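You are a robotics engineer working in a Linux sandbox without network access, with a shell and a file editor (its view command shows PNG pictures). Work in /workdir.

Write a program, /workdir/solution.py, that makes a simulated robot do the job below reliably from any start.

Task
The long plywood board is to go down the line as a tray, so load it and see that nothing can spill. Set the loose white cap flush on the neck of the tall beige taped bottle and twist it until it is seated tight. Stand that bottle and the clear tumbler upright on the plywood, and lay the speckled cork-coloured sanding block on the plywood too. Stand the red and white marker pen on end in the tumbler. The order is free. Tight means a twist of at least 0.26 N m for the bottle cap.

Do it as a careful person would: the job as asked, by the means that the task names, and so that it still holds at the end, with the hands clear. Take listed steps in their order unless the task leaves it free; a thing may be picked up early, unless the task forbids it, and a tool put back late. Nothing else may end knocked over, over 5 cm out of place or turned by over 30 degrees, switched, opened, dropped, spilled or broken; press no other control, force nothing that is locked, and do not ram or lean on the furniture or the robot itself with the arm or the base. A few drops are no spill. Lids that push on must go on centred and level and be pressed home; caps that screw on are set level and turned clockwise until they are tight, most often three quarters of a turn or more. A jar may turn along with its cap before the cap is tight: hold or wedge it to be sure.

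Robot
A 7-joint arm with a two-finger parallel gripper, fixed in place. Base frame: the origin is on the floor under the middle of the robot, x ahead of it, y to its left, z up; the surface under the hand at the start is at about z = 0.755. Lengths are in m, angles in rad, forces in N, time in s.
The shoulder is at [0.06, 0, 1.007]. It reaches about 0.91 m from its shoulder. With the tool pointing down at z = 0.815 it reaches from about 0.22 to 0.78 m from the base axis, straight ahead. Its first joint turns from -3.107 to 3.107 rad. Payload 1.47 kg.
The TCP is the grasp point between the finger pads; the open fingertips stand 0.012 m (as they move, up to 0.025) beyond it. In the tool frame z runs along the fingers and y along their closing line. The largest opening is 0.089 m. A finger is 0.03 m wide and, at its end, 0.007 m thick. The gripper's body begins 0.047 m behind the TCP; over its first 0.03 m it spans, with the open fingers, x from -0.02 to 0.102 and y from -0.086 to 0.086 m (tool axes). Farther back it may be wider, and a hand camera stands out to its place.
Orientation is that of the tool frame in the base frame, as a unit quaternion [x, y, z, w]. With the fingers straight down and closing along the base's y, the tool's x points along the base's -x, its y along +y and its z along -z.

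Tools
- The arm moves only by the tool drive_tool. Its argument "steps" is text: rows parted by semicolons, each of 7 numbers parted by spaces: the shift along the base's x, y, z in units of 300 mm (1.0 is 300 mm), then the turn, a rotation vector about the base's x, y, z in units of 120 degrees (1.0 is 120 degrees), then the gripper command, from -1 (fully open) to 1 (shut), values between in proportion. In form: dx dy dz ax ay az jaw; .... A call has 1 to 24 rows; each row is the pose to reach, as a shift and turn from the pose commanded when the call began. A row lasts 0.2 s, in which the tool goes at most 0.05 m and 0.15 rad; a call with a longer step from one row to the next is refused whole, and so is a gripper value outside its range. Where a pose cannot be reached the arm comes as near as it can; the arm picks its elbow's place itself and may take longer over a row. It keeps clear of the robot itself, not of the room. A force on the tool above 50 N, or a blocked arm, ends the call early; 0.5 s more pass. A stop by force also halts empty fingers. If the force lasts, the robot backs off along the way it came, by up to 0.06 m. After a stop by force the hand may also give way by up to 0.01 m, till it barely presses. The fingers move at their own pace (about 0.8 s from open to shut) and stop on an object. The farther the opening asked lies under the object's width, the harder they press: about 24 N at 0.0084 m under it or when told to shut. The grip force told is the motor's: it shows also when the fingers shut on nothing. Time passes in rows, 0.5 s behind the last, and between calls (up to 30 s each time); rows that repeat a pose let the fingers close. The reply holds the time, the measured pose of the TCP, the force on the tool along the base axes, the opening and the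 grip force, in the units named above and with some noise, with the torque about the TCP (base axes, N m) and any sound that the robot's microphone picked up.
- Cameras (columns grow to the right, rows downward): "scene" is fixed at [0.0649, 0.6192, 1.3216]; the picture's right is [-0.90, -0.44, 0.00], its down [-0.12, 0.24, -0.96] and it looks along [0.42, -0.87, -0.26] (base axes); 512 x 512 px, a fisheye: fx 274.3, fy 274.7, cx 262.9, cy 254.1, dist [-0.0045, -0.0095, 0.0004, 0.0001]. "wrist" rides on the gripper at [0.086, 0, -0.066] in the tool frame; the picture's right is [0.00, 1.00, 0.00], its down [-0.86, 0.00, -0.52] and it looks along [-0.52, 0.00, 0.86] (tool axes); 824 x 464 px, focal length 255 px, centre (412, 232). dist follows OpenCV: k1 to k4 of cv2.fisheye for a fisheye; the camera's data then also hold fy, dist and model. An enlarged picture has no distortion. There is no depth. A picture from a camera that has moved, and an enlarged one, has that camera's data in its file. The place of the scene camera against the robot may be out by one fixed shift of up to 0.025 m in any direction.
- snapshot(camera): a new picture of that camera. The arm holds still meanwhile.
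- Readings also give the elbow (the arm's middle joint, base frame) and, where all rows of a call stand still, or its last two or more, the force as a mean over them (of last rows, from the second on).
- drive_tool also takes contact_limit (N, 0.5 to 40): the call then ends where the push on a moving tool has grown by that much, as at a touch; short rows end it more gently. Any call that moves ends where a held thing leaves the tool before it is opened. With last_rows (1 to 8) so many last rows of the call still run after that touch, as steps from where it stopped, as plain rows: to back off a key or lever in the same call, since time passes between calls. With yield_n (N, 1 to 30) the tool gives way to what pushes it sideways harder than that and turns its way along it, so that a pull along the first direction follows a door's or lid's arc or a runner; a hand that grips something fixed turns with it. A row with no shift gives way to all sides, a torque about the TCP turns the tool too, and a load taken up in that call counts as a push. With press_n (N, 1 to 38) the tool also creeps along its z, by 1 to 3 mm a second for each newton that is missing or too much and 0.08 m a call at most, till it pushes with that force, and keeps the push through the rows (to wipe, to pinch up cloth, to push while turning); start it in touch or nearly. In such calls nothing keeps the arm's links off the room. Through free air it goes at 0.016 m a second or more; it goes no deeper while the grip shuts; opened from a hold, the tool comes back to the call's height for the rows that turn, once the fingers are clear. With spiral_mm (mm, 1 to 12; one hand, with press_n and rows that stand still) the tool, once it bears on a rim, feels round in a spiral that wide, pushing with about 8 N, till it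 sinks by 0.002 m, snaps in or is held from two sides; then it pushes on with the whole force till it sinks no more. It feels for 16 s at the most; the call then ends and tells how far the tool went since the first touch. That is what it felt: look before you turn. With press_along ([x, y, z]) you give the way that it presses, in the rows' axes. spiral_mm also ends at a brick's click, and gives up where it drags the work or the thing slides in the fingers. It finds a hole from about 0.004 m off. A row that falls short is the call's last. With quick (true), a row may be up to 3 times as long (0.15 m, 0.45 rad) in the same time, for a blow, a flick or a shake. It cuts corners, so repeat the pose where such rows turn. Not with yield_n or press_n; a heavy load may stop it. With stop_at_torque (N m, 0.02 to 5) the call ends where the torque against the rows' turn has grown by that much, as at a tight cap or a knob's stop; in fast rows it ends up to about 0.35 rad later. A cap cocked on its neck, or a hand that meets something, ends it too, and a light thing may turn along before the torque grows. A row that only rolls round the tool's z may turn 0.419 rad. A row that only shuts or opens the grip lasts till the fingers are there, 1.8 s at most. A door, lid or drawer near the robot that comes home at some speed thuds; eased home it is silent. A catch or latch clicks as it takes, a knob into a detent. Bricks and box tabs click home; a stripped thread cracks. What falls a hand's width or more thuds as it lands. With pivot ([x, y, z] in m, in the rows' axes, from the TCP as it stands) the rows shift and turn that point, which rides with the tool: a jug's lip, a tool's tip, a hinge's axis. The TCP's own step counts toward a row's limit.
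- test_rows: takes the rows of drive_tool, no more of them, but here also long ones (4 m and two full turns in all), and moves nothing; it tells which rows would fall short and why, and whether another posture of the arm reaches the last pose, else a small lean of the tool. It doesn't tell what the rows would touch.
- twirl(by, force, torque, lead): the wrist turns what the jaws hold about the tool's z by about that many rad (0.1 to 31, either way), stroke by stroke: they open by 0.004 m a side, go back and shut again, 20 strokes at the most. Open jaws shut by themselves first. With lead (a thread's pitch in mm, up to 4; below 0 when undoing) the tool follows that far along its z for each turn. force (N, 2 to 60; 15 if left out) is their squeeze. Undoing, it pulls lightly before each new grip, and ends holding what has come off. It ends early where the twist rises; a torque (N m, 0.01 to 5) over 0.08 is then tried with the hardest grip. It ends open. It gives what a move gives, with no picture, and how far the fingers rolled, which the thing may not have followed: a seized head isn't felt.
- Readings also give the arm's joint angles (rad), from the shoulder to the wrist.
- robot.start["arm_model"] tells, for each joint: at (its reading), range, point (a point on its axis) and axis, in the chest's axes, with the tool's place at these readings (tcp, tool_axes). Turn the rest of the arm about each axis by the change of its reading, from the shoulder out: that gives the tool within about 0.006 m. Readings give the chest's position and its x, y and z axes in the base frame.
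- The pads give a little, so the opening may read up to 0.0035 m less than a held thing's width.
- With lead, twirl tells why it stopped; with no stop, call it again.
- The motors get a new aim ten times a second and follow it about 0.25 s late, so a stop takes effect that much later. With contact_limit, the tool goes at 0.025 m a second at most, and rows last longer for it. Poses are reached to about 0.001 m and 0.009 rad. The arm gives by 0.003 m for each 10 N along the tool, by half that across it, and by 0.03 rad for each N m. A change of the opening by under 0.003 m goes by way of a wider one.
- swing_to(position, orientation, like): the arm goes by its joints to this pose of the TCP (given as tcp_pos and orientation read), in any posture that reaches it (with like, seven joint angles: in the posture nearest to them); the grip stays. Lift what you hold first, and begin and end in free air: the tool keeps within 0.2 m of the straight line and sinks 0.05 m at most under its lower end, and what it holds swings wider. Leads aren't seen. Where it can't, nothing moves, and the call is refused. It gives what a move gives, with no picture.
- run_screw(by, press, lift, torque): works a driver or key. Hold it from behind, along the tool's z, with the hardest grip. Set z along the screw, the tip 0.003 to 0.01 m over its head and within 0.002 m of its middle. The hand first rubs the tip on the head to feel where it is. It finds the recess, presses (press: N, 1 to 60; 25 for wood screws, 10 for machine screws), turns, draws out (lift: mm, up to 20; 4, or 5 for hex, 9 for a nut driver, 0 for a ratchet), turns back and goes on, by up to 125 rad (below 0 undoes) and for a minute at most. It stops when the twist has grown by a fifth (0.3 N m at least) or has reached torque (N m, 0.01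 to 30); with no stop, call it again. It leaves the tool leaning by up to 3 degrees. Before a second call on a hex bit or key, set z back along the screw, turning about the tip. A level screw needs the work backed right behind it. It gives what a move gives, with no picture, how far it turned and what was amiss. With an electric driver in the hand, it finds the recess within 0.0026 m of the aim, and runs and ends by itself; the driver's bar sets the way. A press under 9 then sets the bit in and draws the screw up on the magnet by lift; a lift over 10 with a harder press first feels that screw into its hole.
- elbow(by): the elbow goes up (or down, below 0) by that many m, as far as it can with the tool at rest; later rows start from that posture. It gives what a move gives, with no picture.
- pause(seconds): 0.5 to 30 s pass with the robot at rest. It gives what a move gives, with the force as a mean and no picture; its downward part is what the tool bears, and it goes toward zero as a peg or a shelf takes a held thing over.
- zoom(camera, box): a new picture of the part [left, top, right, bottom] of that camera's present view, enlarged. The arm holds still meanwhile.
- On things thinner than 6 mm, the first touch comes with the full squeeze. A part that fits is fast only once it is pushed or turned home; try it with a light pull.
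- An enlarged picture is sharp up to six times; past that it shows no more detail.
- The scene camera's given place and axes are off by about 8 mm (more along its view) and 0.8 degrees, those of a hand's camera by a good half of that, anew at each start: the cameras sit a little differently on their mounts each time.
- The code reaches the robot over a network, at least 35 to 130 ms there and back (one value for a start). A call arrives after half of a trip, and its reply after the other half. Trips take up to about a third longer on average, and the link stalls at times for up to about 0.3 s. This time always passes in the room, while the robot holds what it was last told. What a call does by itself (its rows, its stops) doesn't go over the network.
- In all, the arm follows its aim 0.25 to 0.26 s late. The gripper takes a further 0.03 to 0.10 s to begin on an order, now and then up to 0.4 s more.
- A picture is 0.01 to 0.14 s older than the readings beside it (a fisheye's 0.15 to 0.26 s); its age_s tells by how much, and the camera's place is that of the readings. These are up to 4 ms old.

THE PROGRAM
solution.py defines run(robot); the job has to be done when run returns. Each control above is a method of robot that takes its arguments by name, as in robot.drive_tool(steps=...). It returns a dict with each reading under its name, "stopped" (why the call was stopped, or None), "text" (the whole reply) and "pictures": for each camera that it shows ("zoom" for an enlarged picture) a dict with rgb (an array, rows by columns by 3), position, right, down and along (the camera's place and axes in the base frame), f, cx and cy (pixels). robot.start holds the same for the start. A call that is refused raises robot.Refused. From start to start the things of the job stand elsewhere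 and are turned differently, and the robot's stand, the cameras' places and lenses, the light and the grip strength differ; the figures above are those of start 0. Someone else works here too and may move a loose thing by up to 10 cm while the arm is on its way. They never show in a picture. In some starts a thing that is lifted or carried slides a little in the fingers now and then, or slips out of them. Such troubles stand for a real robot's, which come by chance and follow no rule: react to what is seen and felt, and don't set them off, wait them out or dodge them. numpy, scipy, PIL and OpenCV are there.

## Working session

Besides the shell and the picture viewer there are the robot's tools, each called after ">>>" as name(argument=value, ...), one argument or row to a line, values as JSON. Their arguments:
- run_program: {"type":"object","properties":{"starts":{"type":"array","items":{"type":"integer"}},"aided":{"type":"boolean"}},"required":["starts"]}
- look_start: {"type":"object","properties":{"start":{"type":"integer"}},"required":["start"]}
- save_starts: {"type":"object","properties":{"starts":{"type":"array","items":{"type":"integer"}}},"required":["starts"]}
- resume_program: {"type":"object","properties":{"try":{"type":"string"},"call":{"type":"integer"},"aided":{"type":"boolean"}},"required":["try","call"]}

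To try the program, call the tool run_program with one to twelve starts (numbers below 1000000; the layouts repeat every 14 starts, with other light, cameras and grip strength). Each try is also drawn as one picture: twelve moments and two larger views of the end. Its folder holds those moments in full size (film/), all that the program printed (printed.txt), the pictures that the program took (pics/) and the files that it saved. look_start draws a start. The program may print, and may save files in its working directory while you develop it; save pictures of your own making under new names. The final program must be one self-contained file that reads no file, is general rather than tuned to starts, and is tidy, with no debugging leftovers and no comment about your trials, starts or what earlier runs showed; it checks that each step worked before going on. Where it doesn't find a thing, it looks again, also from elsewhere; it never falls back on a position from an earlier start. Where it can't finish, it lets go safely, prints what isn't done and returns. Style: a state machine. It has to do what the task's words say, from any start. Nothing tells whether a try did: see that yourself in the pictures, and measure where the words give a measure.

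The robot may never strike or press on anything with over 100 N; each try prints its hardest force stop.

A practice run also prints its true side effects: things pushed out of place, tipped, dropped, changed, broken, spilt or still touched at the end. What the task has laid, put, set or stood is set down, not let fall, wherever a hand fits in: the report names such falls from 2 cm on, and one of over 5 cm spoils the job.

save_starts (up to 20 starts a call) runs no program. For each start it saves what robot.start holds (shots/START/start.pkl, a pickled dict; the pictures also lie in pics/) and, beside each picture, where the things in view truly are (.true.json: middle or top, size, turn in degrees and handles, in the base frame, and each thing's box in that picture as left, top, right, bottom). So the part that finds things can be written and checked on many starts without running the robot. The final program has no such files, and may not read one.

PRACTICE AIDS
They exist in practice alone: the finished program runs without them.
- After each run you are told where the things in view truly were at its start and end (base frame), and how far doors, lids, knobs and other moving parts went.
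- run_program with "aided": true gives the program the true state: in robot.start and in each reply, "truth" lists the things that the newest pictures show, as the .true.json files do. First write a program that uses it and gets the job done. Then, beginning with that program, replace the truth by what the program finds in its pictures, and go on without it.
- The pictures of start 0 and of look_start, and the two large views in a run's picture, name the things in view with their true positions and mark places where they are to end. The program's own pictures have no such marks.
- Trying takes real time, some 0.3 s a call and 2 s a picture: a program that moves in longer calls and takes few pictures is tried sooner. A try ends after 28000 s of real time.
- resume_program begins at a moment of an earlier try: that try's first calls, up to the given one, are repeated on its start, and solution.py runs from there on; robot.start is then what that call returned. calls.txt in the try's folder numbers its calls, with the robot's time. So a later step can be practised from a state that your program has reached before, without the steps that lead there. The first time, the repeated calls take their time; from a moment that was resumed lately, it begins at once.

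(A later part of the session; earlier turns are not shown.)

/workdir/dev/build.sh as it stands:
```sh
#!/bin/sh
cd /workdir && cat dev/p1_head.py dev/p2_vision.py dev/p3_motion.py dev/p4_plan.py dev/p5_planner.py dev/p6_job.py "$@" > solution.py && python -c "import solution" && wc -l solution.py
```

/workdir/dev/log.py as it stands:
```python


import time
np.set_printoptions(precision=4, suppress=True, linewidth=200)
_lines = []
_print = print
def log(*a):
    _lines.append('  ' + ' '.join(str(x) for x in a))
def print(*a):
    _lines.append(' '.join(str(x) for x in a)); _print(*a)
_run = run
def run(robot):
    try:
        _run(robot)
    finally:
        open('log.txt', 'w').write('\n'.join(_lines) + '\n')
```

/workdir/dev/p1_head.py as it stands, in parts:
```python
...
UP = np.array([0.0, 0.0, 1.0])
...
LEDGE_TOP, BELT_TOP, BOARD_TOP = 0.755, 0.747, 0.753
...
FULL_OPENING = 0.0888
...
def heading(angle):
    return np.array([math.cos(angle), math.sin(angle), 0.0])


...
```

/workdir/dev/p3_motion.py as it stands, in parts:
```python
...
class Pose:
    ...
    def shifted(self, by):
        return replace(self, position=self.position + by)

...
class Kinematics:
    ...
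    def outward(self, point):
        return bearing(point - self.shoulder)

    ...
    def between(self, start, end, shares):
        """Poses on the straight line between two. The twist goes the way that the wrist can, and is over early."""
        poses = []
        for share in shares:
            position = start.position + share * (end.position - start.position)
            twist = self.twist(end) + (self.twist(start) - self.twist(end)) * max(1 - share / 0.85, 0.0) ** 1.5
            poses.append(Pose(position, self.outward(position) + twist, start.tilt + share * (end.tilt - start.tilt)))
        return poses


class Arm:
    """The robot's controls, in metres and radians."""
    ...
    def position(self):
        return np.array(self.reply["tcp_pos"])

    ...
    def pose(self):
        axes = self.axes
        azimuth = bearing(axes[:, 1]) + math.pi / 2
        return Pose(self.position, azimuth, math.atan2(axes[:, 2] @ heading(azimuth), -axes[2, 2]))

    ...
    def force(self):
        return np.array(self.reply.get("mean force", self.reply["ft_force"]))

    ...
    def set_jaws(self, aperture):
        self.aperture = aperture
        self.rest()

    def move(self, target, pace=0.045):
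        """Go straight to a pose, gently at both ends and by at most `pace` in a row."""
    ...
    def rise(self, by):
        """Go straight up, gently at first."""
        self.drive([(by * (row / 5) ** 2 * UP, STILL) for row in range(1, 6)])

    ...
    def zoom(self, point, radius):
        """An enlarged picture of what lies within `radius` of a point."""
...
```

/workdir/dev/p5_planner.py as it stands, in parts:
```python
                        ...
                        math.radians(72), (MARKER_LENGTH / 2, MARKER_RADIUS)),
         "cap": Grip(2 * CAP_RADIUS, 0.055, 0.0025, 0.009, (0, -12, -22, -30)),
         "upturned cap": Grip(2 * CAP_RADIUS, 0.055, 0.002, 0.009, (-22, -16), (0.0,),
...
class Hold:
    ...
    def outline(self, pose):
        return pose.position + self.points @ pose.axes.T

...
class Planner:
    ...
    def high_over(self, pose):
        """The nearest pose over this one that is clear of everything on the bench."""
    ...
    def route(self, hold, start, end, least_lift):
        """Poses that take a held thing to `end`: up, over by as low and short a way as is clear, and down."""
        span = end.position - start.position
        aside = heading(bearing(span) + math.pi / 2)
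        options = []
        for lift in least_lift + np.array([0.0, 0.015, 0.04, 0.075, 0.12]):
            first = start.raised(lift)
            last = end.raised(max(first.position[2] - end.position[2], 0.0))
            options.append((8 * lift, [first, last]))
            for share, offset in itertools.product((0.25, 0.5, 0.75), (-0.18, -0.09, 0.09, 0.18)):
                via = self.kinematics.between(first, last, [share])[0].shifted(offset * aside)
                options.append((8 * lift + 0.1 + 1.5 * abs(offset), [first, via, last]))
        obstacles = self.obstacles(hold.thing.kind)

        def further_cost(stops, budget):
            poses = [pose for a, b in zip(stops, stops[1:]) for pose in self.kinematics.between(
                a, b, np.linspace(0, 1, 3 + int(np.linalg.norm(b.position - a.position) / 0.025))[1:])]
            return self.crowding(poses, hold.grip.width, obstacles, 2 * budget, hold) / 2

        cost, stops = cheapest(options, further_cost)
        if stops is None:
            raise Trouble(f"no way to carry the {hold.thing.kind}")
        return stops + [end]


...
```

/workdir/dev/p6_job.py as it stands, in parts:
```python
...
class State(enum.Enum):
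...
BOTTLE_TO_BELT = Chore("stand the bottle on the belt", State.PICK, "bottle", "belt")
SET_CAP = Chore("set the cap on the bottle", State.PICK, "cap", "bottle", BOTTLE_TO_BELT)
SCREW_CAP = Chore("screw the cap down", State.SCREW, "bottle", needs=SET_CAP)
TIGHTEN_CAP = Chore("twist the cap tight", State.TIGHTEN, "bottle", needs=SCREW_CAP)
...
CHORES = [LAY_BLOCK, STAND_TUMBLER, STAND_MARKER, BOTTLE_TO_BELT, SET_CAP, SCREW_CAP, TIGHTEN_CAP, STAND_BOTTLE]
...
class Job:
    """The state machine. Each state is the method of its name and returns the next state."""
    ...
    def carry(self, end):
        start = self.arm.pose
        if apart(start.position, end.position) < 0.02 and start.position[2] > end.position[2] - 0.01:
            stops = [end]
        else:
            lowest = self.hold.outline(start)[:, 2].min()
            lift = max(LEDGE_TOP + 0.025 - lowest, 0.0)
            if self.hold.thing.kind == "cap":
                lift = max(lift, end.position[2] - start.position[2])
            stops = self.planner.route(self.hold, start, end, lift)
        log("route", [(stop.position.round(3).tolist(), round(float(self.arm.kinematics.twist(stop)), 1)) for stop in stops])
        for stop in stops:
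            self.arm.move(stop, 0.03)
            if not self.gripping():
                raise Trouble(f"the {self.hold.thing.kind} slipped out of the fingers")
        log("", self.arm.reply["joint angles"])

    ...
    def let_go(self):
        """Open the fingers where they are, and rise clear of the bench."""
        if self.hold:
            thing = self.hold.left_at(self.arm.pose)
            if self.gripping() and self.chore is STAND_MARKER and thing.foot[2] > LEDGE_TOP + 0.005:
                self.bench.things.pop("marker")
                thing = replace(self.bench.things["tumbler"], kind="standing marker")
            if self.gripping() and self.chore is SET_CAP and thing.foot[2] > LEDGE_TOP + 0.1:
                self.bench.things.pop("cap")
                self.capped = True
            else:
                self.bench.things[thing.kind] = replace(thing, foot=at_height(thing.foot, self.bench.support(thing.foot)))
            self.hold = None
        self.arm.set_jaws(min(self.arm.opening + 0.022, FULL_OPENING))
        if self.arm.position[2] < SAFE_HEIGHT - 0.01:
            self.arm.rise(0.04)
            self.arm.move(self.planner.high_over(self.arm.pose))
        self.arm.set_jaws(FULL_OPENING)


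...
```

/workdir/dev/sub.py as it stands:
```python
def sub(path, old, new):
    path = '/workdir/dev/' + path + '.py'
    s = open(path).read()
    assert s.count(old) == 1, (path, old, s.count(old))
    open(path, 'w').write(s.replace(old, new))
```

```bash
cd /workdir && for s in 43 39 38; do echo == $s; grep -A70 -m1 "grasp cap" runs/028_start$s/log.txt | grep -v -E "gauge|spot bottle|fit cap|0\.12$" | awk '!/route/ || length($0)>60' | cut -c1-150; done
```

```text
== 43
  grasp cap [-22. -22.] 0.0323 24.8 [0.326, 0.456, 0.012, 1.962, 0.133, 1.091, 0.253]
  route [([0.472, 0.171, 0.931], -0.4), ([0.333, 0.252, 0.931], 0.3), ([0.244, 0.65, 0.931], 1.4), ([0.244, 0.65, 0.802], 1.4)]
   [0.85, 1.114, 0.286, 1.079, 0.78, 1.281, -2.087]
   [0.852, 1.117, 0.286, 1.072, 0.778, 1.283, -2.084]
  put down True 0.2 [-0.6 -0.7 -0.5] 0.0323
  spot cap on its side [0.2238 0.6505 0.747 ] yaw 156 score 0.98 off 10.9 0.012
  spot cap on its side [0.2235 0.6506 0.747 ] yaw 156 score 0.98 off 0.3 0.012
  grasp cap [ 79. -20.] 0.0324 25.1 [1.419, 1.042, 0.065, 1.004, -0.412, 1.234, -1.105]
  route [([0.21, 0.656, 0.812], 1.4), ([0.24, 0.651, 0.812], 1.4), ([0.24, 0.651, 0.804], 1.4)]
   [0.693, 1.119, 0.627, 1.168, 0.347, 1.094, -1.874]
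   [0.695, 1.122, 0.627, 1.159, 0.342, 1.107, -1.878]
  put down True -0.5 [-0.8 -0.3  0.5] 0.0324
  spot cap [0.2346 0.6529 0.747 ] yaw 0 score 0.92 off 17.0 0.012
  spot cap [0.2346 0.6529 0.747 ] yaw 0 score 0.92 off 0.0 0.012
  hollow 1.96
  spot cap [0.2345 0.653  0.747 ] yaw 0 score 0.92 off 0.2 0.012
  hollow 1.97
  grasp cap [ 91. -22.] 0.0324 24.9 [1.405, 0.986, 0.061, 1.122, -0.489, 1.127, -1.236]
  route [([0.226, 0.655, 0.812], 1.6), ([0.244, 0.649, 0.812], 1.4), ([0.244, 0.649, 0.802], 1.4)]
   [0.649, 1.204, 0.675, 1.103, 0.398, 1.168, -1.936]
   [0.649, 1.203, 0.675, 1.103, 0.398, 1.168, -1.936]
  put down True -0.9 [-0.6  0.1  1.2] 0.0324
  spot cap on its side [0.2285 0.6565 0.747 ] yaw 155 score 0.98 off 9.3 0.012
  spot cap on its side [0.2283 0.6568 0.747 ] yaw 155 score 0.98 off 0.3 0.012
  grasp cap [ 78. -20.] 0.0325 24.8 [1.428, 1.094, 0.042, 0.904, -0.389, 1.281, -1.119]
  route [([0.216, 0.662, 0.814], 1.4), ([0.242, 0.65, 0.814], 1.4), ([0.242, 0.65, 0.804], 1.4)]
   [0.698, 1.126, 0.62, 1.145, 0.344, 1.115, -1.876]
   [0.698, 1.124, 0.62, 1.147, 0.344, 1.115, -1.876]
  put down True -0.6 [0.1 0.  1.4] 0.0325
  spot cap [0.2351 0.6518 0.747 ] yaw 0 score 0.98 off 16.8 0.012
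  spot cap [0.235  0.6518 0.747 ] yaw 0 score 0.98 off 0.1 0.012
  hollow 1.0
  spot cap [0.2352 0.6516 0.747 ] yaw 0 score 0.98 off 0.3 0.012
  hollow 1.0
  spot cap [0.2353 0.6524 0.747 ] yaw 0 score 0.97 off 0.8 0.012
  hollow 1.01
  spot cap [0.2353 0.6527 0.747 ] yaw 0 score 0.89 off 0.3 0.012
  hollow 1.07
  grasp cap [ 0. -0.] 0.0322 25.0 [1.285, 0.944, 0.038, 1.182, -0.038, 1.018, 0.014]
DELIVER: no way to carry the cap
  route [([0.235, 0.653, 0.808], 0.0), ([0.235, 0.653, 0.808], 0.0), ([0.235, 0.653, 0.8], 0.0)]
   [1.281, 0.915, 0.044, 1.162, -0.04, 1.066, 0.016]
  put down True -0.5 [ 0.6 -1.4  0.6] 0.0322
  spot cap [0.2353 0.6515 0.747 ] yaw 0 score 0.97 off 1.2 0.012
  hollow 1.0
  spot cap [0.2357 0.6523 0.747 ] yaw 0 score 0.98 off 0.9 0.012
  hollow 1.0
  spot cap [0.2359 0.6527 0.747 ] yaw 0 score 0.92 off 0.5 0.012
  hollow 1.06
  grasp cap [0. 0.] 0.0324 24.3 [1.276, 0.939, 0.049, 1.189, -0.045, 1.014, 0.021]
DELIVER: no way to carry the cap
  route [([0.235, 0.652, 0.809], 0.0), ([0.235, 0.652, 0.809], 0.0), ([0.235, 0.652, 0.801], 0.0)]
   [1.274, 0.906, 0.054, 1.173, -0.047, 1.063, 0.023]
  put down True -0.5 [-0.1  0.   0.8] 0.0324
  spot cap [0.2353 0.6519 0.747 ] yaw 0 score 0.98 off 1.0 0.012
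== 39
  grasp cap [ 67. -22.] 0.0323 28.0 [-0.389, -0.023, -0.026, 2.669, -0.469, 0.77, -0.609]
  route [([0.308, -0.167, 0.81], 1.2), ([0.447, -0.021, 0.81], 1.1), ([0.447, -0.021, 0.803], 1.1)]
   [0.073, 0.239, -0.592, 2.573, 1.468, 1.152, -2.726]
   [0.021, 0.234, -0.538, 2.564, 1.443, 1.141, -2.707]
  put down True 0.5 [ 0.7 -0.4 -0.2] 0.0323
  spot cap on its side [ 0.4494 -0.0017  0.747 ] yaw 61 score 0.98 off 11.5 0.012
  spot cap on its side [ 0.4493 -0.0015  0.747 ] yaw 61 score 0.99 off 0.2 0.012
  grasp cap [ 60. -20.] 0.0325 27.5 [0.141, 0.255, 0.01, 2.314, -0.38, 0.833, -0.623]
  route [([0.457, 0.011, 0.812], 1.0), ([0.448, -0.019, 0.812], 1.0), ([0.448, -0.019, 0.804], 1.0)]
   [-0.215, 0.122, -0.204, 2.594, 1.374, 0.906, -2.585]
   [-0.215, 0.126, -0.202, 2.594, 1.377, 0.906, -2.588]
  put down True 0.9 [-0.4 -0.1 -0.8] 0.0325
  spot cap [ 0.451  -0.0135  0.747 ] yaw 0 score 0.91 off 16.8 0.012
  spot cap [ 0.4509 -0.0134  0.747 ] yaw 0 score 0.90 off 0.0 0.012
  hollow 1.73
  spot cap [ 0.4511 -0.0131  0.747 ] yaw 0 score 0.91 off 0.3 0.012
  hollow 1.76
  grasp cap [ 79. -22.] 0.0323 27.9 [0.141, 0.208, -0.002, 2.402, -0.555, 0.747, -0.773]
  route [([0.453, -0.004, 0.812], 1.4), ([0.446, -0.022, 0.812], 1.1), ([0.446, -0.022, 0.803], 1.1)]
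   [-0.265, 0.206, -0.25, 2.569, 1.419, 1.077, -2.717]
   [-0.267, 0.206, -0.25, 2.571, 1.424, 1.079, -2.71]
  put down True 0.7 [ 0.9 -1.7  1. ] 0.0323
  spot cap on its side [ 0.4546 -0.006   0.747 ] yaw 57 score 0.98 off 7.8 0.012
  spot cap on its side [ 0.455  -0.0062  0.747 ] yaw 57 score 0.98 off 0.4 0.012
  grasp cap [ 56. -20.] 0.0324 27.8 [0.117, 0.274, 0.014, 2.286, -0.36, 0.843, -0.588]
  route [([0.462, 0.005, 0.81], 1.0), ([0.448, -0.037, 0.81], 1.0), ([0.448, -0.037, 0.802], 1.0)]
   [-0.262, 0.131, -0.202, 2.59, 1.384, 0.906, -2.592]
   [-0.26, 0.131, -0.201, 2.588, 1.388, 0.904, -2.592]
  put down True 0.4 [-0.5 -0.5  0.3] 0.0324
  spot cap [ 0.4499 -0.0341  0.747 ] yaw 0 score 0.97 off 16.9 0.012
  spot cap [ 0.4499 -0.034   0.747 ] yaw 0 score 0.98 off 0.1 0.012
  hollow 1.0
  spot cap [ 0.4501 -0.0337  0.747 ] yaw 0 score 0.98 off 0.3 0.012
  hollow 1.0
  spot cap [ 0.4506 -0.0339  0.747 ] yaw 0 score 0.98 off 0.5 0.012
  hollow 1.01
  spot cap [ 0.4508 -0.0337  0.747 ] yaw 0 score 0.96 off 0.3 0.012
  hollow 0.98
  grasp cap [ 0. -0.] 0.0326 27.5 [-0.084, 0.133, -0.005, 2.539, 0.009, 0.469, -0.01]
  route [([0.45, -0.034, 1.062], 0.0), ([0.46, -0.203, 1.062], 0.0), ([0.46, -0.203, 1.062], 0.0)]
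   [-0.257, -0.11, -0.202, 1.887, -0.023, 1.363, 0.017]
  spot capped bottle [ 0.4594 -0.2043  0.747 ] yaw 0 score 0.91 off 2.0 0.012
  attempts [1, 5] cpu 55
== 38
  grasp cap [102. -16.] 0.0323 27.6 [0.11, 0.101, -0.038, 2.541, -0.557, 0.532, -1.213]
  route [([0.451, -0.004, 0.81], 1.8), ([0.606, -0.041, 0.81], 1.0), ([0.606, -0.041, 0.8], 1.0)]
   [-0.524, 0.572, 0.122, 2.063, 1.47, 1.033, -2.571]
   [-0.522, 0.574, 0.119, 2.058, 1.454, 1.035, -2.557]
  put down True -0.7 [-0.6  0.1 -0.2] 0.0323
  spot cap on its side [ 0.6129 -0.0241  0.747 ] yaw 56 score 0.98 off 7.7 0.012
  spot cap on its side [ 0.613 -0.024  0.747] yaw 56 score 0.99 off 0.1 0.012
  grasp cap [ 57. -20.] 0.0321 27.1 [0.07, 0.702, 0.009, 1.585, -0.312, 1.101, -0.721]
  route [([0.621, -0.012, 0.812], 1.0), ([0.607, -0.039, 0.812], 1.0), ([0.607, -0.039, 0.804], 1.0)]
   [-0.953, 0.592, 0.716, 2.11, 1.005, 0.559, -2.211]
   [-0.948, 0.592, 0.707, 2.105, 0.995, 0.571, -2.192]
  put down True 0.1 [-0.4  0.7  1.7] 0.0321
  spot cap [ 0.6114 -0.0343  0.747 ] yaw 0 score 0.96 off 16.8 0.012
  spot cap [ 0.6114 -0.0344  0.747 ] yaw 0 score 0.96 off 0.0 0.012
  hollow 1.58
  spot cap [ 0.6114 -0.0341  0.747 ] yaw 0 score 0.96 off 0.3 0.012
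  hollow 1.62
  grasp cap [ 79. -22.] 0.0319 27.7 [0.072, 0.618, 0.005, 1.754, -0.456, 0.942, -0.96]
  route [([0.614, -0.026, 0.811], 1.4), ([0.605, -0.042, 0.811], 1.0), ([0.605, -0.042, 0.802], 1.0)]
   [-1.0, 0.648, 0.698, 2.093, 1.134, 0.674, -2.381]
   [-1.005, 0.648, 0.705, 2.096, 1.145, 0.667, -2.402]
  put down True 0.5 [ 0.  -0.3  1.2] 0.0319
  spot cap on its side [ 0.617 -0.027  0.747] yaw 55 score 0.97 off 7.9 0.012
  spot cap on its side [ 0.6173 -0.0272  0.747 ] yaw 55 score 0.98 off 0.4 0.012
  grasp cap [ 56. -20.] 0.0324 27.9 [0.058, 0.714, 0.016, 1.559, -0.309, 1.114, -0.712]
  route [([0.625, -0.016, 0.813], 1.0), ([0.607, -0.039, 0.813], 1.0), ([0.607, -0.039, 0.804], 1.0)]
   [-0.97, 0.599, 0.73, 2.11, 0.986, 0.557, -2.197]
   [-0.976, 0.6, 0.735, 2.112, 0.993, 0.553, -2.211]
  put down True 0.4 [-0.9 -0.8  0.6] 0.0324
  spot cap [ 0.6117 -0.0338  0.747 ] yaw 0 score 0.96 off 16.0 0.012
  spot cap [ 0.6117 -0.0338  0.747 ] yaw 0 score 0.97 off 0.1 0.012
  hollow 1.0
  spot cap [ 0.6117 -0.0338  0.747 ] yaw 0 score 0.97 off 0.0 0.012
  hollow 1.0
  spot cap [ 0.6114 -0.0338  0.747 ] yaw 0 score 0.98 off 0.4 0.012
  hollow 1.0
  spot cap [ 0.6116 -0.0336  0.747 ] yaw 0 score 0.96 off 0.3 0.012
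  hollow 0.95
  grasp cap [-0.  0.] 0.032 28.0 [-0.059, 0.539, -0.002, 1.897, 0.002, 0.705, 0.0]
  route [([0.612, -0.034, 1.063], -0.0), ([0.622, -0.221, 1.063], 0.0), ([0.622, -0.221, 1.063], 0.0)]
   [-0.284, 0.489, -0.14, 1.112, 0.066, 1.546, -0.035]
  spot capped bottle [ 0.6211 -0.2199  0.747 ] yaw 0 score 0.86 off 1.4 0.012
  attempts [2, 5] cpu 44
```

```bash
cd /workdir && grep -B4 -A12 "bottle slipped" runs/028_start38/log.txt | cut -c1-160; sed -n 30,62p runs/028_start38/calls.txt | tr '\n' '|'; ls runs/028_start38/film; cat runs/028_start38/printed.txt | tail -5; python -c "import solution" && wc -l solution.py
```

```text
  gauge [-0.2  0.2 -0.2] 0.85
  spot bottle [ 0.412  -0.2675  0.755 ] yaw 0 score 0.79 off 0.2 0.012
  grasp bottle [-0.  0.] 0.0271 28.2 [-0.616, -0.119, -0.033, 2.037, -0.003, 1.223, 0.003]
  route [([0.412, -0.268, 1.039], -0.0), ([0.62, -0.22, 1.039], 0.0), ([0.62, -0.22, 1.031], 0.0)]
DELIVER: the bottle slipped out of the fingers
  spot bottle [ 0.4091 -0.2679  0.755 ] yaw 0 score 0.87 off 2.6 0.012
  gauge [ 0.1 -0.   0. ] 0.93
  spot bottle [ 0.4096 -0.2677  0.755 ] yaw 0 score 0.86 off 0.5 0.012
  gauge [-0.2  0.2 -0.2] 0.84
  spot bottle [ 0.4095 -0.2675  0.755 ] yaw 0 score 0.77 off 0.1 0.012
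  grasp bottle [-0.  0.] 0.0273 28.2 [-0.614, -0.126, -0.037, 2.046, -0.007, 1.22, 0.009]
  route [([0.409, -0.268, 1.039], -0.0), ([0.62, -0.22, 1.039], 0.0), ([0.62, -0.22, 1.031], 0.0)]
   [-0.429, 0.457, 0.077, 1.25, -0.037, 1.438, 0.024]
  route [([0.62, -0.22, 1.031], 0.0)]
   [-0.429, 0.457, 0.079, 1.25, -0.037, 1.438, 0.016]
  put down True -0.1 [ 0.2 -0.3 -4.3] 0.0273
  spot bottle [ 0.622  -0.2209  0.747 ] yaw 0 score 0.79 off 2.8 0.012
30 50.3 s zoom|31 52.4 s swing_to|32 54.0 s drive_tool|33 54.9 s drive_tool|34 56.0 s pause|35 56.0 s zoom|36 60.8 s drive_tool|37 61.9 s pause|38 61.9 s zoom|39 65.1 s drive_tool|40 66.2 s drive_tool|41 67.8 s drive_tool|42 69.4 s drive_tool|43 70.3 s drive_tool|44 72.1 s drive_tool|45 73.6 s swing_to|46 74.7 s pause|47 74.7 s zoom|48 76.9 s swing_to|49 78.5 s drive_tool|50 79.5 s drive_tool|51 80.6 s pause|52 80.6 s zoom|53 85.1 s drive_tool|54 86.2 s pause|55 86.2 s zoom|56 89.3 s drive_tool|57 90.3 s drive_tool|58 93.3 s drive_tool|59 94.3 s drive_tool|60 95.2 s drive_tool|61 98.3 s drive_tool|62 99.7 s drive_tool|00_0s.png
01_20s.png
02_55s.png
03_78s.png
04_98s.png
05_117s.png
06_140s.png
07_167s.png
08_198s.png
09_249s.png
10_293s.png
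11_331s.png
DELIVER: the bottle slipped out of the fingers
1522 solution.py
```

```bash
cd /workdir && python - <<'E'
import sys,re; sys.path.insert(0,'dev')
from sub import sub
sub('p5_planner', '''            for share, offset in itertools.product((0.25, 0.5, 0.75), (-0.18, -0.09, 0.09, 0.18)):
                via = self.kinematics.between(first, last, [share])[0].shifted(offset * aside)
''', '''            for share, offset in itertools.product((0.0, 0.25, 0.5, 0.75), (0.0, -0.09, 0.09, -0.18, 0.18)):
                via = self.kinematics.between(first, last, [share])[0]
                via = via.shifted(offset * aside + (last.position[2] - via.position[2]) * UP)
''')
sub('p5_planner', '(0, -12, -22, -30)),', '(0, -12, 15, -22, 30)),')
sub('p6_job', '''            lowest = self.hold.outline(start)[:, 2].min()
            lift = max(LEDGE_TOP + 0.025 - lowest, 0.0)
            if self.hold.thing.kind == "cap":
                lift = max(lift, end.position[2] - start.position[2])
''', '''            lift = max(LEDGE_TOP + 0.025 - self.hold.outline(start)[:, 2].min(), 0.0)
''')
E
dev/build.sh dev/log.py; sed -i 's/stop:|sunk|twist/short|twist/' dev/ev.sh; cat > dev/ev.sh <<'E'
#!/bin/sh
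# short view of the logs of a run
for d in /workdir/runs/$1_start*; do echo "== $d"; grep -E "^[A-Z]|^  short|attempts" $d/log.txt | cut -c1-${2:-130}; echo "  pecks $(grep -c 'fit cap' $d/log.txt) puts $(grep 'put down' $d/log.txt | awk '{printf "%s ", $4}') twists $(grep 'twist \[' $d/log.txt | awk '{printf "%s ", $NF}')"; done
E
```

```text
1509 solution.py
```

>>> run_program(
  starts=[39,45,46,47,48,49,50,51],
)

```text
start 39: the program ran to its end; ended at 195 s after 116 calls; force stops 0; side effects: none; picture: runs/029_start39/film.png
truly, at the start (base frame, m): taped bottle middle [0.374, -0.237, 0.881], turned 138.0 degrees; sanding block middle [0.387, 0.221, 0.77], turned -82.0 degrees; long plywood offcut middle [0.746, 0.097, 0.75], turned 179.0 degrees; tumbler middle [0.228, -0.069, 0.801], turned 5.0 degrees; marker pen middle [0.397, 0.377, 0.764], turned 94.0 degrees
truly, at the end (base frame, m): taped bottle middle [0.374, -0.237, 0.881], turned 138.0 degrees; sanding block middle [0.743, -0.012, 0.768], turned 179.0 degrees; long plywood offcut middle [0.746, 0.097, 0.75], turned 179.0 degrees; tumbler middle [0.748, 0.099, 0.799], turned 168.0 degrees; marker pen middle [0.397, 0.377, 0.764], turned 94.0 degrees
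truly, parts that move: pliers handle turns from 0 (shut) to 30 (open) degrees: 0 at the start, 0 to 0 on the way, 0 at the end
DELIVER: a move was stopped: stopped in row 16: the held thing left the tool; the commanded pose is now the measured one
DELIVER: the arm fell short of its aim
RECOVER: the arm fell short of its aim
Not done: stand the tumbler on the board.
Not done: stand the marker in the tumbler.
Not done: stand the bottle on the belt.
Not done: set the cap on the bottle.
Not done: screw the cap down.
Not done: twist the cap tight.
Not done: stand the bottle on the board.

start 45: the program ran to its end; ended at 470 s after 277 calls; force stops 0; side effects: none; picture: runs/029_start45/film.png
truly, at the start (base frame, m): taped bottle middle [0.374, -0.358, 0.881], turned 32.0 degrees; sanding block middle [0.48, 0.138, 0.77], turned 89.0 degrees; long plywood offcut middle [0.832, 0.008, 0.75], turned -165.0 degrees; tumbler middle [0.427, -0.158, 0.801], turned -47.0 degrees; marker pen middle [0.47, 0.311, 0.764], turned 102.0 degrees; bottle cap middle [0.4, -0.249, 0.763], turned 90.0 degrees
truly, at the end (base frame, m): taped bottle middle [0.862, -0.097, 0.879], turned 19.0 degrees; sanding block middle [0.804, 0.114, 0.768], turned 9.0 degrees; long plywood offcut middle [0.832, 0.008, 0.75], turned -165.0 degrees; tumbler middle [0.831, 0.008, 0.799], turned 34.0 degrees; marker pen middle [0.842, 0.009, 0.825], turned 6.0 degrees; bottle cap middle [0.862, -0.097, 1.002], turned 160.0 degrees
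truly, parts that move: pliers handle turns from 0 (shut) to 30 (open) degrees: 0 at the start, 0 to 0 on the way, 0 at the end
The cap took a twist of 0.37 N m.

start 46: the program ran to its end; ended at 708 s after 411 calls; force stops 0; side effects: none; picture: runs/029_start46/film.png
truly, at the start (base frame, m): taped bottle middle [0.526, 0.106, 0.881], turned -14.0 degrees; sanding block middle [0.201, 0.443, 0.77], turned 143.0 degrees; long plywood offcut middle [0.351, 0.547, 0.75], turned -139.0 degrees; tumbler middle [0.388, 0.203, 0.801], turned -126.0 degrees; marker pen middle [0.098, 0.566, 0.764], turned 147.0 degrees; bottle cap middle [0.445, 0.121, 0.763], turned 135.0 degrees
truly, at the end (base frame, m): taped bottle middle [0.279, 0.63, 0.879], turned 58.0 degrees; sanding block middle [0.425, 0.465, 0.768], turned 40.0 degrees; long plywood offcut middle [0.351, 0.547, 0.75], turned -139.0 degrees; tumbler middle [0.353, 0.548, 0.799], turned -94.0 degrees; marker pen middle [0.366, 0.564, 0.83], turned 58.0 degrees; bottle cap middle [0.279, 0.63, 1.002], turned -59.0 degrees; rubber stamp middle [0.006, 0.63, 0.794], turned 140.0 degrees; left-foot lasted shoe middle [0.291, 0.856, 0.79], turned -137.0 degrees; shoe hammer middle [0.078, 0.41, 0.767], turned 139.0 degrees; ink pad middle [0.282, 0.319, 0.763], turned 135.0 degrees
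truly, parts that move: pliers handle turns from 0 (shut) to 30 (open) degrees: 0 at the start, 0 to 0 on the way, 0 at the end
TIGHTEN: the cap did not come tight
TIGHTEN: the cap did not come tight
TIGHTEN: the cap did not come tight
The cap took a twist of 0.40 N m.

start 47: the program ran to its end; ended at 589 s after 363 calls; force stops 0; side effects: none; picture: runs/029_start47/film.png
truly, at the start (base frame, m): taped bottle middle [0.274, -0.277, 0.881], turned -68.0 degrees; sanding block middle [0.355, 0.21, 0.77], turned 98.0 degrees; long plywood offcut middle [0.754, -0.039, 0.75], turned -171.0 degrees; tumbler middle [0.359, -0.073, 0.801], turned -167.0 degrees; marker pen middle [0.37, 0.37, 0.764], turned 102.0 degrees
truly, at the end (base frame, m): taped bottle middle [0.772, -0.148, 0.879], turned -64.0 degrees; sanding block middle [0.737, 0.069, 0.768], turned 6.0 degrees; long plywood offcut middle [0.754, -0.039, 0.75], turned -171.0 degrees; tumbler middle [0.744, -0.041, 0.799], turned -158.0 degrees; marker pen middle [0.762, -0.042, 0.829], turned -5.0 degrees; bottle cap middle [0.772, -0.148, 1.002], turned -179.0 degrees
truly, parts that move: pliers handle turns from 0 (shut) to 30 (open) degrees: 0 at the start, 0 to 0 on the way, 0 at the end
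DELIVER: a move was stopped: stopped in row 21: the held thing left the tool; the commanded pose is now the measured one
DELIVER: the marker slipped out of the fingers
DELIVER: the bottle slipped out of the fingers
DELIVER: a move was stopped: stopped in row 3: the held thing left the tool; the commanded pose is now the measured one
The cap took a twist of 0.35 N m.

start 48: the program ran to its end; ended at 472 s after 274 calls; force stops 0; side effects: none; picture: runs/029_start48/film.png
truly, at the start (base frame, m): taped bottle middle [0.499, 0.023, 0.881], turned -126.0 degrees; sanding block middle [0.174, 0.47, 0.77], turned 143.0 degrees; long plywood offcut middle [0.622, 0.556, 0.75], turned -148.0 degrees; tumbler middle [0.379, 0.072, 0.801], turned -149.0 degrees; marker pen middle [0.071, 0.593, 0.764], turned 147.0 degrees; shoe hammer middle [0.051, 0.437, 0.767], turned 139.0 degrees
truly, at the end (base frame, m): taped bottle middle [0.564, 0.649, 0.879], turned -133.0 degrees; sanding block middle [0.68, 0.462, 0.768], turned 37.0 degrees; long plywood offcut middle [0.622, 0.556, 0.75], turned -148.0 degrees; tumbler middle [0.62, 0.554, 0.799], turned -25.0 degrees; marker pen middle [0.627, 0.564, 0.825], turned 47.0 degrees; bottle cap middle [0.564, 0.649, 1.002], turned -153.0 degrees
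truly, parts that move: pliers handle turns from 0 (shut) to 30 (open) degrees: 0 at the start, 0 to 0 on the way, 0 at the end
The cap took a twist of 0.40 N m.

start 49: the program ran to its end; ended at 652 s after 377 calls; force stops 0; side effects: none; picture: runs/029_start49/film.png
truly, at the start (base frame, m): taped bottle middle [0.309, -0.316, 0.881], turned -2.0 degrees; sanding block middle [0.355, 0.146, 0.77], turned 98.0 degrees; long plywood offcut middle [0.765, 0.061, 0.75], turned -13.0 degrees; tumbler middle [0.244, -0.119, 0.801], turned -6.0 degrees; marker pen middle [0.379, 0.299, 0.764], turned -126.0 degrees
truly, at the end (base frame, m): taped bottle middle [0.789, 0.168, 0.879], turned -135.0 degrees; sanding block middle [0.741, -0.047, 0.768], turned -15.0 degrees; long plywood offcut middle [0.765, 0.061, 0.75], turned -13.0 degrees; tumbler middle [0.764, 0.062, 0.799], turned 159.0 degrees; marker pen middle [0.784, 0.065, 0.829], turned -175.0 degrees; bottle cap middle [0.789, 0.168, 1.002], turned 102.0 degrees; left-foot lasted shoe middle [0.711, 0.35, 0.79], turned 178.0 degrees
truly, parts that move: pliers handle turns from 0 (shut) to 30 (open) degrees: 0 at the start, 0 to 0 on the way, 0 at the end
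DELIVER: a move was stopped: stopped in row 21: the held thing left the tool; the commanded pose is now the measured one
DELIVER: a move was stopped: stopped in row 4: the held thing left the tool; the commanded pose is now the measured one
TIGHTEN: the cap did not come tight
The cap took a twist of 0.36 N m.

start 50: the program ran to its end; ended at 561 s after 325 calls; force stops 0; side effects: none; picture: runs/029_start50/film.png
truly, at the start (base frame, m): taped bottle middle [0.521, 0.145, 0.881], turned -129.0 degrees; sanding block middle [0.171, 0.472, 0.77], turned 143.0 degrees; long plywood offcut middle [0.474, 0.714, 0.75], turned 71.0 degrees; tumbler middle [0.293, 0.18, 0.801], turned -20.0 degrees; marker pen middle [0.069, 0.596, 0.764], turned 147.0 degrees; shoe hammer middle [0.048, 0.44, 0.767], turned 139.0 degrees
truly, at the end (base frame, m): taped bottle middle [0.577, 0.679, 0.879], turned -149.0 degrees; sanding block middle [0.37, 0.752, 0.768], turned 68.0 degrees; long plywood offcut middle [0.474, 0.714, 0.75], turned 71.0 degrees; tumbler middle [0.475, 0.717, 0.799], turned 94.0 degrees; marker pen middle [0.483, 0.735, 0.83], turned 61.0 degrees; bottle cap middle [0.577, 0.679, 1.002], turned -154.0 degrees
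truly, parts that move: pliers handle turns from 0 (shut) to 30 (open) degrees: 0 at the start, 0 to 0 on the way, 0 at the end
PICK: the marker has been moved
The cap took a twist of 0.38 N m.

start 51: the program ran to its end; ended at 479 s after 285 calls; force stops 0; side effects: none; picture: runs/029_start51/film.png
truly, at the start (base frame, m): taped bottle middle [0.516, 0.112, 0.881], turned -45.0 degrees; sanding block middle [0.235, 0.479, 0.77], turned 143.0 degrees; long plywood offcut middle [0.493, 0.552, 0.75], turned -115.0 degrees; tumbler middle [0.368, 0.203, 0.801], turned 1.0 degrees; marker pen middle [0.132, 0.603, 0.764], turned 147.0 degrees
truly, at the end (base frame, m): taped bottle middle [0.591, 0.507, 0.879], turned -75.0 degrees; sanding block middle [0.392, 0.599, 0.768], turned 61.0 degrees; long plywood offcut middle [0.493, 0.552, 0.75], turned -115.0 degrees; tumbler middle [0.486, 0.541, 0.799], turned 19.0 degrees; marker pen middle [0.498, 0.557, 0.83], turned 49.0 degrees; bottle cap middle [0.591, 0.507, 1.002], turned -160.0 degrees; ink pad middle [0.316, 0.356, 0.763], turned 135.0 degrees
truly, parts that move: pliers handle turns from 0 (shut) to 30 (open) degrees: 0 at the start, 0 to 0 on the way, 0 at the end
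The cap took a twist of 0.34 N m.
```

```bash
cd /workdir; dev/ev.sh 029 230
```

```text
== /workdir/runs/029_start39
DELIVER: a move was stopped: stopped in row 16: the held thing left the tool; the commanded pose is now the measured one
  short Pose(position=array([0.7477, 0.0967, 1.12  ]), azimuth=0.14618439177778986, tilt=0.742746985070625) [0.747  0.094  1.0672] [0.347, 1.059, -1.429, 0.497, -1.712, -1.241, 2.819] clock: 192.3
DELIVER: the arm fell short of its aim
  short Pose(position=array([0.7458, 0.0943, 1.12  ]), azimuth=0.14267947839843265, tilt=0.7470205692860711) [0.7454 0.0942 1.0709] [0.347, 1.054, -1.429, 0.496, -1.714, -1.244, 2.822] clock: 195.1
RECOVER: the arm fell short of its aim
  attempts [2, 1, 0, 0, 0, 0, 0, 0] cpu 42
Not done: stand the tumbler on the board.
Not done: stand the marker in the tumbler.
Not done: stand the bottle on the belt.
Not done: set the cap on the bottle.
Not done: screw the cap down.
Not done: twist the cap tight.
Not done: stand the bottle on the board.
  pecks 0 puts 9.2 1.7  twists 
== /workdir/runs/029_start45
The cap took a twist of 0.37 N m.
  attempts [1, 1, 1, 1, 1, 1, 1, 1] cpu 63
  pecks 2 puts 0.3 0.1 -2.5 0.3 0.2  twists 0.24] 0.37] 
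== /workdir/runs/029_start46
TIGHTEN: the cap did not come tight
TIGHTEN: the cap did not come tight
TIGHTEN: the cap did not come tight
The cap took a twist of 0.40 N m.
  attempts [1, 1, 1, 1, 1, 4, 4, 1] cpu 90
  pecks 1 puts -0.2 0.2 -3.3 0.5 0.7  twists 0.24] 0.26] 0.21] 0.29] 0.25] 0.29] 0.12] 0.4] 
== /workdir/runs/029_start47
DELIVER: a move was stopped: stopped in row 21: the held thing left the tool; the commanded pose is now the measured one
DELIVER: the marker slipped out of the fingers
DELIVER: the bottle slipped out of the fingers
DELIVER: a move was stopped: stopped in row 3: the held thing left the tool; the commanded pose is now the measured one
The cap took a twist of 0.35 N m.
  attempts [2, 1, 2, 2, 2, 1, 1, 1] cpu 95
  pecks 1 puts 0.2 10.5 -1.9 1.0 0.1  twists 0.35] 0.33] 
== /workdir/runs/029_start48
The cap took a twist of 0.40 N m.
  attempts [1, 1, 1, 1, 1, 1, 1, 1] cpu 67
  pecks 1 puts -0.0 0.0 -2.6 0.5 -0.1  twists 0.26] 0.4] 
== /workdir/runs/029_start49
DELIVER: a move was stopped: stopped in row 21: the held thing left the tool; the commanded pose is now the measured one
DELIVER: a move was stopped: stopped in row 4: the held thing left the tool; the commanded pose is now the measured one
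TIGHTEN: the cap did not come tight
The cap took a twist of 0.36 N m.
  attempts [2, 2, 1, 1, 1, 2, 2, 1] cpu 89
  pecks 3 puts -0.0 4.9 3.5 1.2 0.2  twists 0.26] 0.29] 0.29] 0.36] 0.34] 
== /workdir/runs/029_start50
PICK: the marker has been moved
The cap took a twist of 0.38 N m.
  attempts [1, 1, 2, 1, 1, 1, 1, 1] cpu 87
  pecks 14 puts 0.2 0.2 -4.1 0.2 0.1  twists 0.26] 0.38] 
== /workdir/runs/029_start51
The cap took a twist of 0.34 N m.
  attempts [1, 1, 1, 1, 1, 1, 1, 1] cpu 61
  pecks 8 puts 0.0 0.2 -1.4 0.1 0.3  twists 0.34] 0.17] 
```

```bash
cd /workdir && python - <<'E'
import sys,re; sys.path.insert(0,'dev')
from sub import sub
sub('p3_motion', '''        """Poses on the straight line between two. The twist goes the way that the wrist can, and is over early."""
        poses = []
''', '''        """Poses on the straight line between two. The twist goes the way that the wrist can, ahead of any tilting."""
        poses, tilting = [], abs(end.tilt - start.tilt) > 0.1
''')
sub('p3_motion', '''            twist = self.twist(end) + (self.twist(start) - self.twist(end)) * max(1 - share / 0.85, 0.0) ** 1.5
''', '''            left = max(1 - share / 0.85, 0.0) ** 1.5 if tilting else 1 - share
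            twist = self.twist(end) + left * (self.twist(start) - self.twist(end))
''')
sub('p6_job', '''            self.arm.rise(0.04)
            self.arm.move(self.planner.high_over(self.arm.pose))
        self.arm.set_jaws(FULL_OPENING)
''', '''            self.retreat()
        self.arm.set_jaws(FULL_OPENING)

    def retreat(self):
        """Rise straight up, and where the arm's posture does not allow more of that, toward the shoulder."""
        self.arm.rise(0.04)
        try:
            self.arm.move(self.planner.high_over(self.arm.pose))
        except Trouble:
            inward = -0.12 * heading(self.arm.kinematics.outward(self.arm.position))
            self.arm.move(self.planner.high_over(self.arm.pose.shifted(inward)))
''')
E
cat > dev/e26.py <<'E'

CHORES[:] = [BOTTLE_TO_BELT, SET_CAP, SCREW_CAP, TIGHTEN_CAP]
_roll = Arm.roll
_k = [0]
def rel(arm):
    T = {t["name"]: t for t in arm.robot.zoom(camera="wrist", box=[100, 0, 724, 464])["truth"]}
    try: return (T["bottle cap"]["yaw"] - T["taped bottle"]["yaw"]) % 360, T["taped bottle"]["yaw"], T["bottle cap"]["centre"][2]
    except KeyError: return list(T)
def roll(self, rows, step, **o):
    if rows == 24 and _k[0] == 0: rows = 15
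    if rows == 24 or rows == 15: log("R before", rel(self))
    _k[0] += 1
    t = _roll(self, rows, step, **o)
    log("R", rows, t, self.force.round(1), self.reply["ft_torque"][:2], rel(self), (self.reply["stopped"] or "")[:40])
    return t
Arm.roll = roll
_t = Job.tighten
def tighten(self):
    try: _t(self)
    except Trouble as e: print(e)
    if self.attempts[TIGHTEN_CAP] < 5:
        self.done.discard(TIGHTEN_CAP); self.done.add(SCREW_CAP)
    else: return State.END
    return State.CHOOSE
Job.tighten = tighten
E
dev/build.sh dev/log.py dev/e26.py
```

```text
1543 solution.py
```

>>> run_program(
  starts=[46,41],
  aided=true,
)

```text
start 46: the program ran to its end; ended at 381 s after 237 calls; force stops 0; side effects: none; picture: runs/030_start46/film.png
truly, at the start (base frame, m): taped bottle middle [0.526, 0.106, 0.881], turned -14.0 degrees; sanding block middle [0.201, 0.443, 0.77], turned 143.0 degrees; long plywood offcut middle [0.351, 0.547, 0.75], turned -139.0 degrees; tumbler middle [0.388, 0.203, 0.801], turned -126.0 degrees; marker pen middle [0.098, 0.566, 0.764], turned 147.0 degrees; bottle cap middle [0.445, 0.121, 0.763], turned 135.0 degrees
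truly, at the end (base frame, m): taped bottle middle [0.601, 0.216, 0.873], turned -24.0 degrees; sanding block middle [0.201, 0.443, 0.77], turned 143.0 degrees; long plywood offcut middle [0.351, 0.547, 0.75], turned -139.0 degrees; tumbler middle [0.388, 0.203, 0.801], turned -126.0 degrees; marker pen middle [0.098, 0.566, 0.764], turned 147.0 degrees; bottle cap middle [0.601, 0.216, 0.996], turned -107.0 degrees; pliers handle middle [0.648, 0.009, 0.76], turned to 0.0 degrees (shut 0.0, open 30.0); lasting pliers middle [0.67, 0.015, 0.76], turned -162.0 degrees
truly, parts that move: pliers handle turns from 0 (shut) to 30 (open) degrees: 0 at the start, 0 to 0 on the way, 0 at the end
the cap did not come tight
The cap took a twist of 0.30 N m.
The cap took a twist of 0.39 N m.
The cap took a twist of 0.33 N m.
The cap took a twist of 0.36 N m.

start 41: the program ran to its end; ended at 383 s after 240 calls; force stops 0; side effects: none; picture: runs/030_start41/film.png
truly, at the start (base frame, m): taped bottle middle [0.468, 0.064, 0.881], turned -50.0 degrees; sanding block middle [0.189, 0.455, 0.77], turned 143.0 degrees; long plywood offcut middle [0.593, 0.469, 0.75], turned 54.0 degrees; tumbler middle [0.424, 0.24, 0.801], turned -23.0 degrees; marker pen middle [0.086, 0.578, 0.764], turned 147.0 degrees
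truly, at the end (base frame, m): taped bottle middle [0.56, 0.236, 0.873], turned -55.0 degrees; sanding block middle [0.189, 0.455, 0.77], turned 143.0 degrees; long plywood offcut middle [0.593, 0.469, 0.75], turned 54.0 degrees; tumbler middle [0.424, 0.24, 0.801], turned -23.0 degrees; marker pen middle [0.086, 0.578, 0.764], turned 147.0 degrees; bottle cap middle [0.56, 0.236, 0.996], turned -177.0 degrees; pliers handle middle [0.648, 0.009, 0.76], turned to 0.0 degrees (shut 0.0, open 30.0); lasting pliers middle [0.67, 0.015, 0.76], turned -162.0 degrees
truly, parts that move: pliers handle turns from 0 (shut) to 30 (open) degrees: 0 at the start, 0 to 0 on the way, 0 at the end
the cap did not come tight
The cap took a twist of 0.35 N m.
The cap took a twist of 0.38 N m.
the cap did not come tight
the cap did not come tight
Not done: screw the cap down.
Not done: twist the cap tight.
```

```bash
cd /workdir && for s in 46 41; do echo == $s; grep -E "^  R |^[A-Za-z]|cap top" runs/030_start$s/log.txt | cut -c1-130; done
```

```text
== 46
  R before (178.0, -4.0, 0.998)
  R 15 0.03 [-0.3 -0.8  6.6] [-0.36, 0.02] (351.0, -6.0, 0.996) 
  cap top [-0.4 -0.1  0.3]
  R 4 0.06 [ 1.3  1.9 36.7] [0.04, -0.11] (341.0, -6.0, 0.996) 
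  R 4 0.01 [ 2.1  1.8 36.6] [-0.09, -0.02] (332.0, -6.0, 0.996) 
  R 4 0.04 [ 0.9  1.6 37. ] [-0.04, 0.01] (323.0, -6.0, 0.996) 
  R 4 0.01 [ 2.   1.3 35.8] [-0.05, 0.05] (314.0, -6.0, 0.996) 
  R 4 -0.01 [ 1.8  1.5 36.3] [-0.01, 0.04] (305.0, -6.0, 0.996) 
  R 4 0.02 [ 1.1  1.3 36. ] [-0.01, 0.15] (297.0, -7.0, 0.996) 
  R 4 0.09 [ 1.7  0.1 36.3] [0.03, 0.08] (289.0, -8.0, 0.996) 
  R 4 0.11 [ 2.5 -0.5 36.4] [0.0, 0.13] (286.0, -14.0, 0.996) 
the cap did not come tight
  cap top [-0.6 -0.6 -0.5]
  R 4 0.3 [ 1.1 -0.5 36.4] [-0.05, -0.01] (281.0, -15.0, 0.996) 
  R 4 0.23 [ 2.8  0.3 36.9] [-0.07, -0.01] (281.0, -16.0, 0.996) 
The cap took a twist of 0.30 N m.
  cap top [-0.5  0.3 -0.5]
  R 4 0.39 [ 1.2  0.  37.2] [-0.1, -0.13] (278.0, -17.0, 0.996) 
The cap took a twist of 0.39 N m.
  cap top [-0.3 -0.1 -0.4]
  R 4 0.33 [ 1.   0.9 36.5] [-0.05, -0.06] (277.0, -17.0, 0.996) 
  R 4 0.3 [ 0.5 -0.5 36.3] [-0.06, -0.02] (277.0, -18.0, 0.996) 
The cap took a twist of 0.33 N m.
  cap top [ 0.3  0.4 -0.5]
  R 4 0.31 [ 1.   0.8 36.5] [0.01, -0.1] (277.0, -19.0, 0.996) 
  R 4 0.36 [ 2.5  0.  35.6] [-0.21, -0.08] (277.0, -20.0, 0.996) 
  R 4 0.23 [ 3.2 -1.3 36.5] [-0.23, -0.05] (277.0, -24.0, 0.996) 
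The cap took a twist of 0.36 N m.
== 41
  R before (139.0, -33.0, 0.999)
  R 15 0.04 [0.6 0.5 7.4] [-0.19, 0.04] (311.0, -34.0, 0.996) 
  cap top [0.8 0.1 0.5]
  R 4 0.02 [ 0.7  1.2 36.8] [-0.03, 0.0] (301.0, -34.0, 0.996) 
  R 4 0.05 [ 0.4  2.  35.2] [-0.01, -0.01] (292.0, -34.0, 0.996) 
  R 4 0.02 [ 3.1  0.4 35.6] [-0.12, 0.05] (283.0, -34.0, 0.996) 
  R 4 0.04 [ 0.9  0.9 35.4] [-0.05, 0.07] (273.0, -34.0, 0.996) 
  R 4 0.0 [ 2.   1.3 36.9] [-0.02, 0.15] (265.0, -35.0, 0.996) 
  R 4 0.1 [ 2.1  0.6 35.9] [0.02, 0.07] (256.0, -35.0, 0.996) 
  R 4 0.13 [ 2.8  0.9 34.8] [0.06, 0.1] (249.0, -36.0, 0.996) 
  R 4 0.11 [ 1.7  0.  35.2] [0.03, 0.09] (247.0, -43.0, 0.996) 
the cap did not come tight
  cap top [ 0.  -0.6 -0.4]
  R 4 0.27 [-0.8 -1.2 37.1] [-0.05, -0.02] (240.0, -44.0, 0.996) 
  R 4 0.35 [ 0.9  0.1 37.4] [-0.15, -0.07] (237.0, -44.0, 0.996) 
  R 4 0.27 [ 2.   0.6 34.6] [-0.17, -0.1] (238.0, -47.0, 0.996) 
The cap took a twist of 0.35 N m.
  cap top [ 0.5 -0.2 -0.3]
  R 4 0.38 [ 0.8  1.2 35.3] [0.01, -0.06] (238.0, -48.0, 0.996) 
The cap took a twist of 0.38 N m.
  cap top [ 0.4 -0.4 -0.3]
  R 4 0.06 [-0.2  0.2 34.3] [-0.07, -0.01] (238.0, -49.0, 0.996) 
  R 4 0.12 [-0.6  0.5 34.3] [-0.09, 0.09] (238.0, -49.0, 0.996) 
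  R 4 0.17 [ 1.2 -0.4 33. ] [-0.11, 0.05] (238.0, -50.0, 0.996) 
  R 4 0.19 [ 1.3 -0.6 31.9] [-0.14, 0.04] (238.0, -50.0, 0.996) 
  R 4 0.2 [ 1.6 -3.1 32.9] [-0.15, 0.1] (238.0, -52.0, 0.996) 
the cap did not come tight
  cap top [ 0.2  0.3 -0.7]
  R 4 0.28 [ 0.8  0.8 35.5] [-0.1, -0.09] (238.0, -53.0, 0.996) 
  R 4 0.2 [ 2.6  0.6 35.1] [-0.1, -0.04] (237.0, -54.0, 0.996) 
the cap did not come tight
Not done: screw the cap down.
Not done: twist the cap tight.
```

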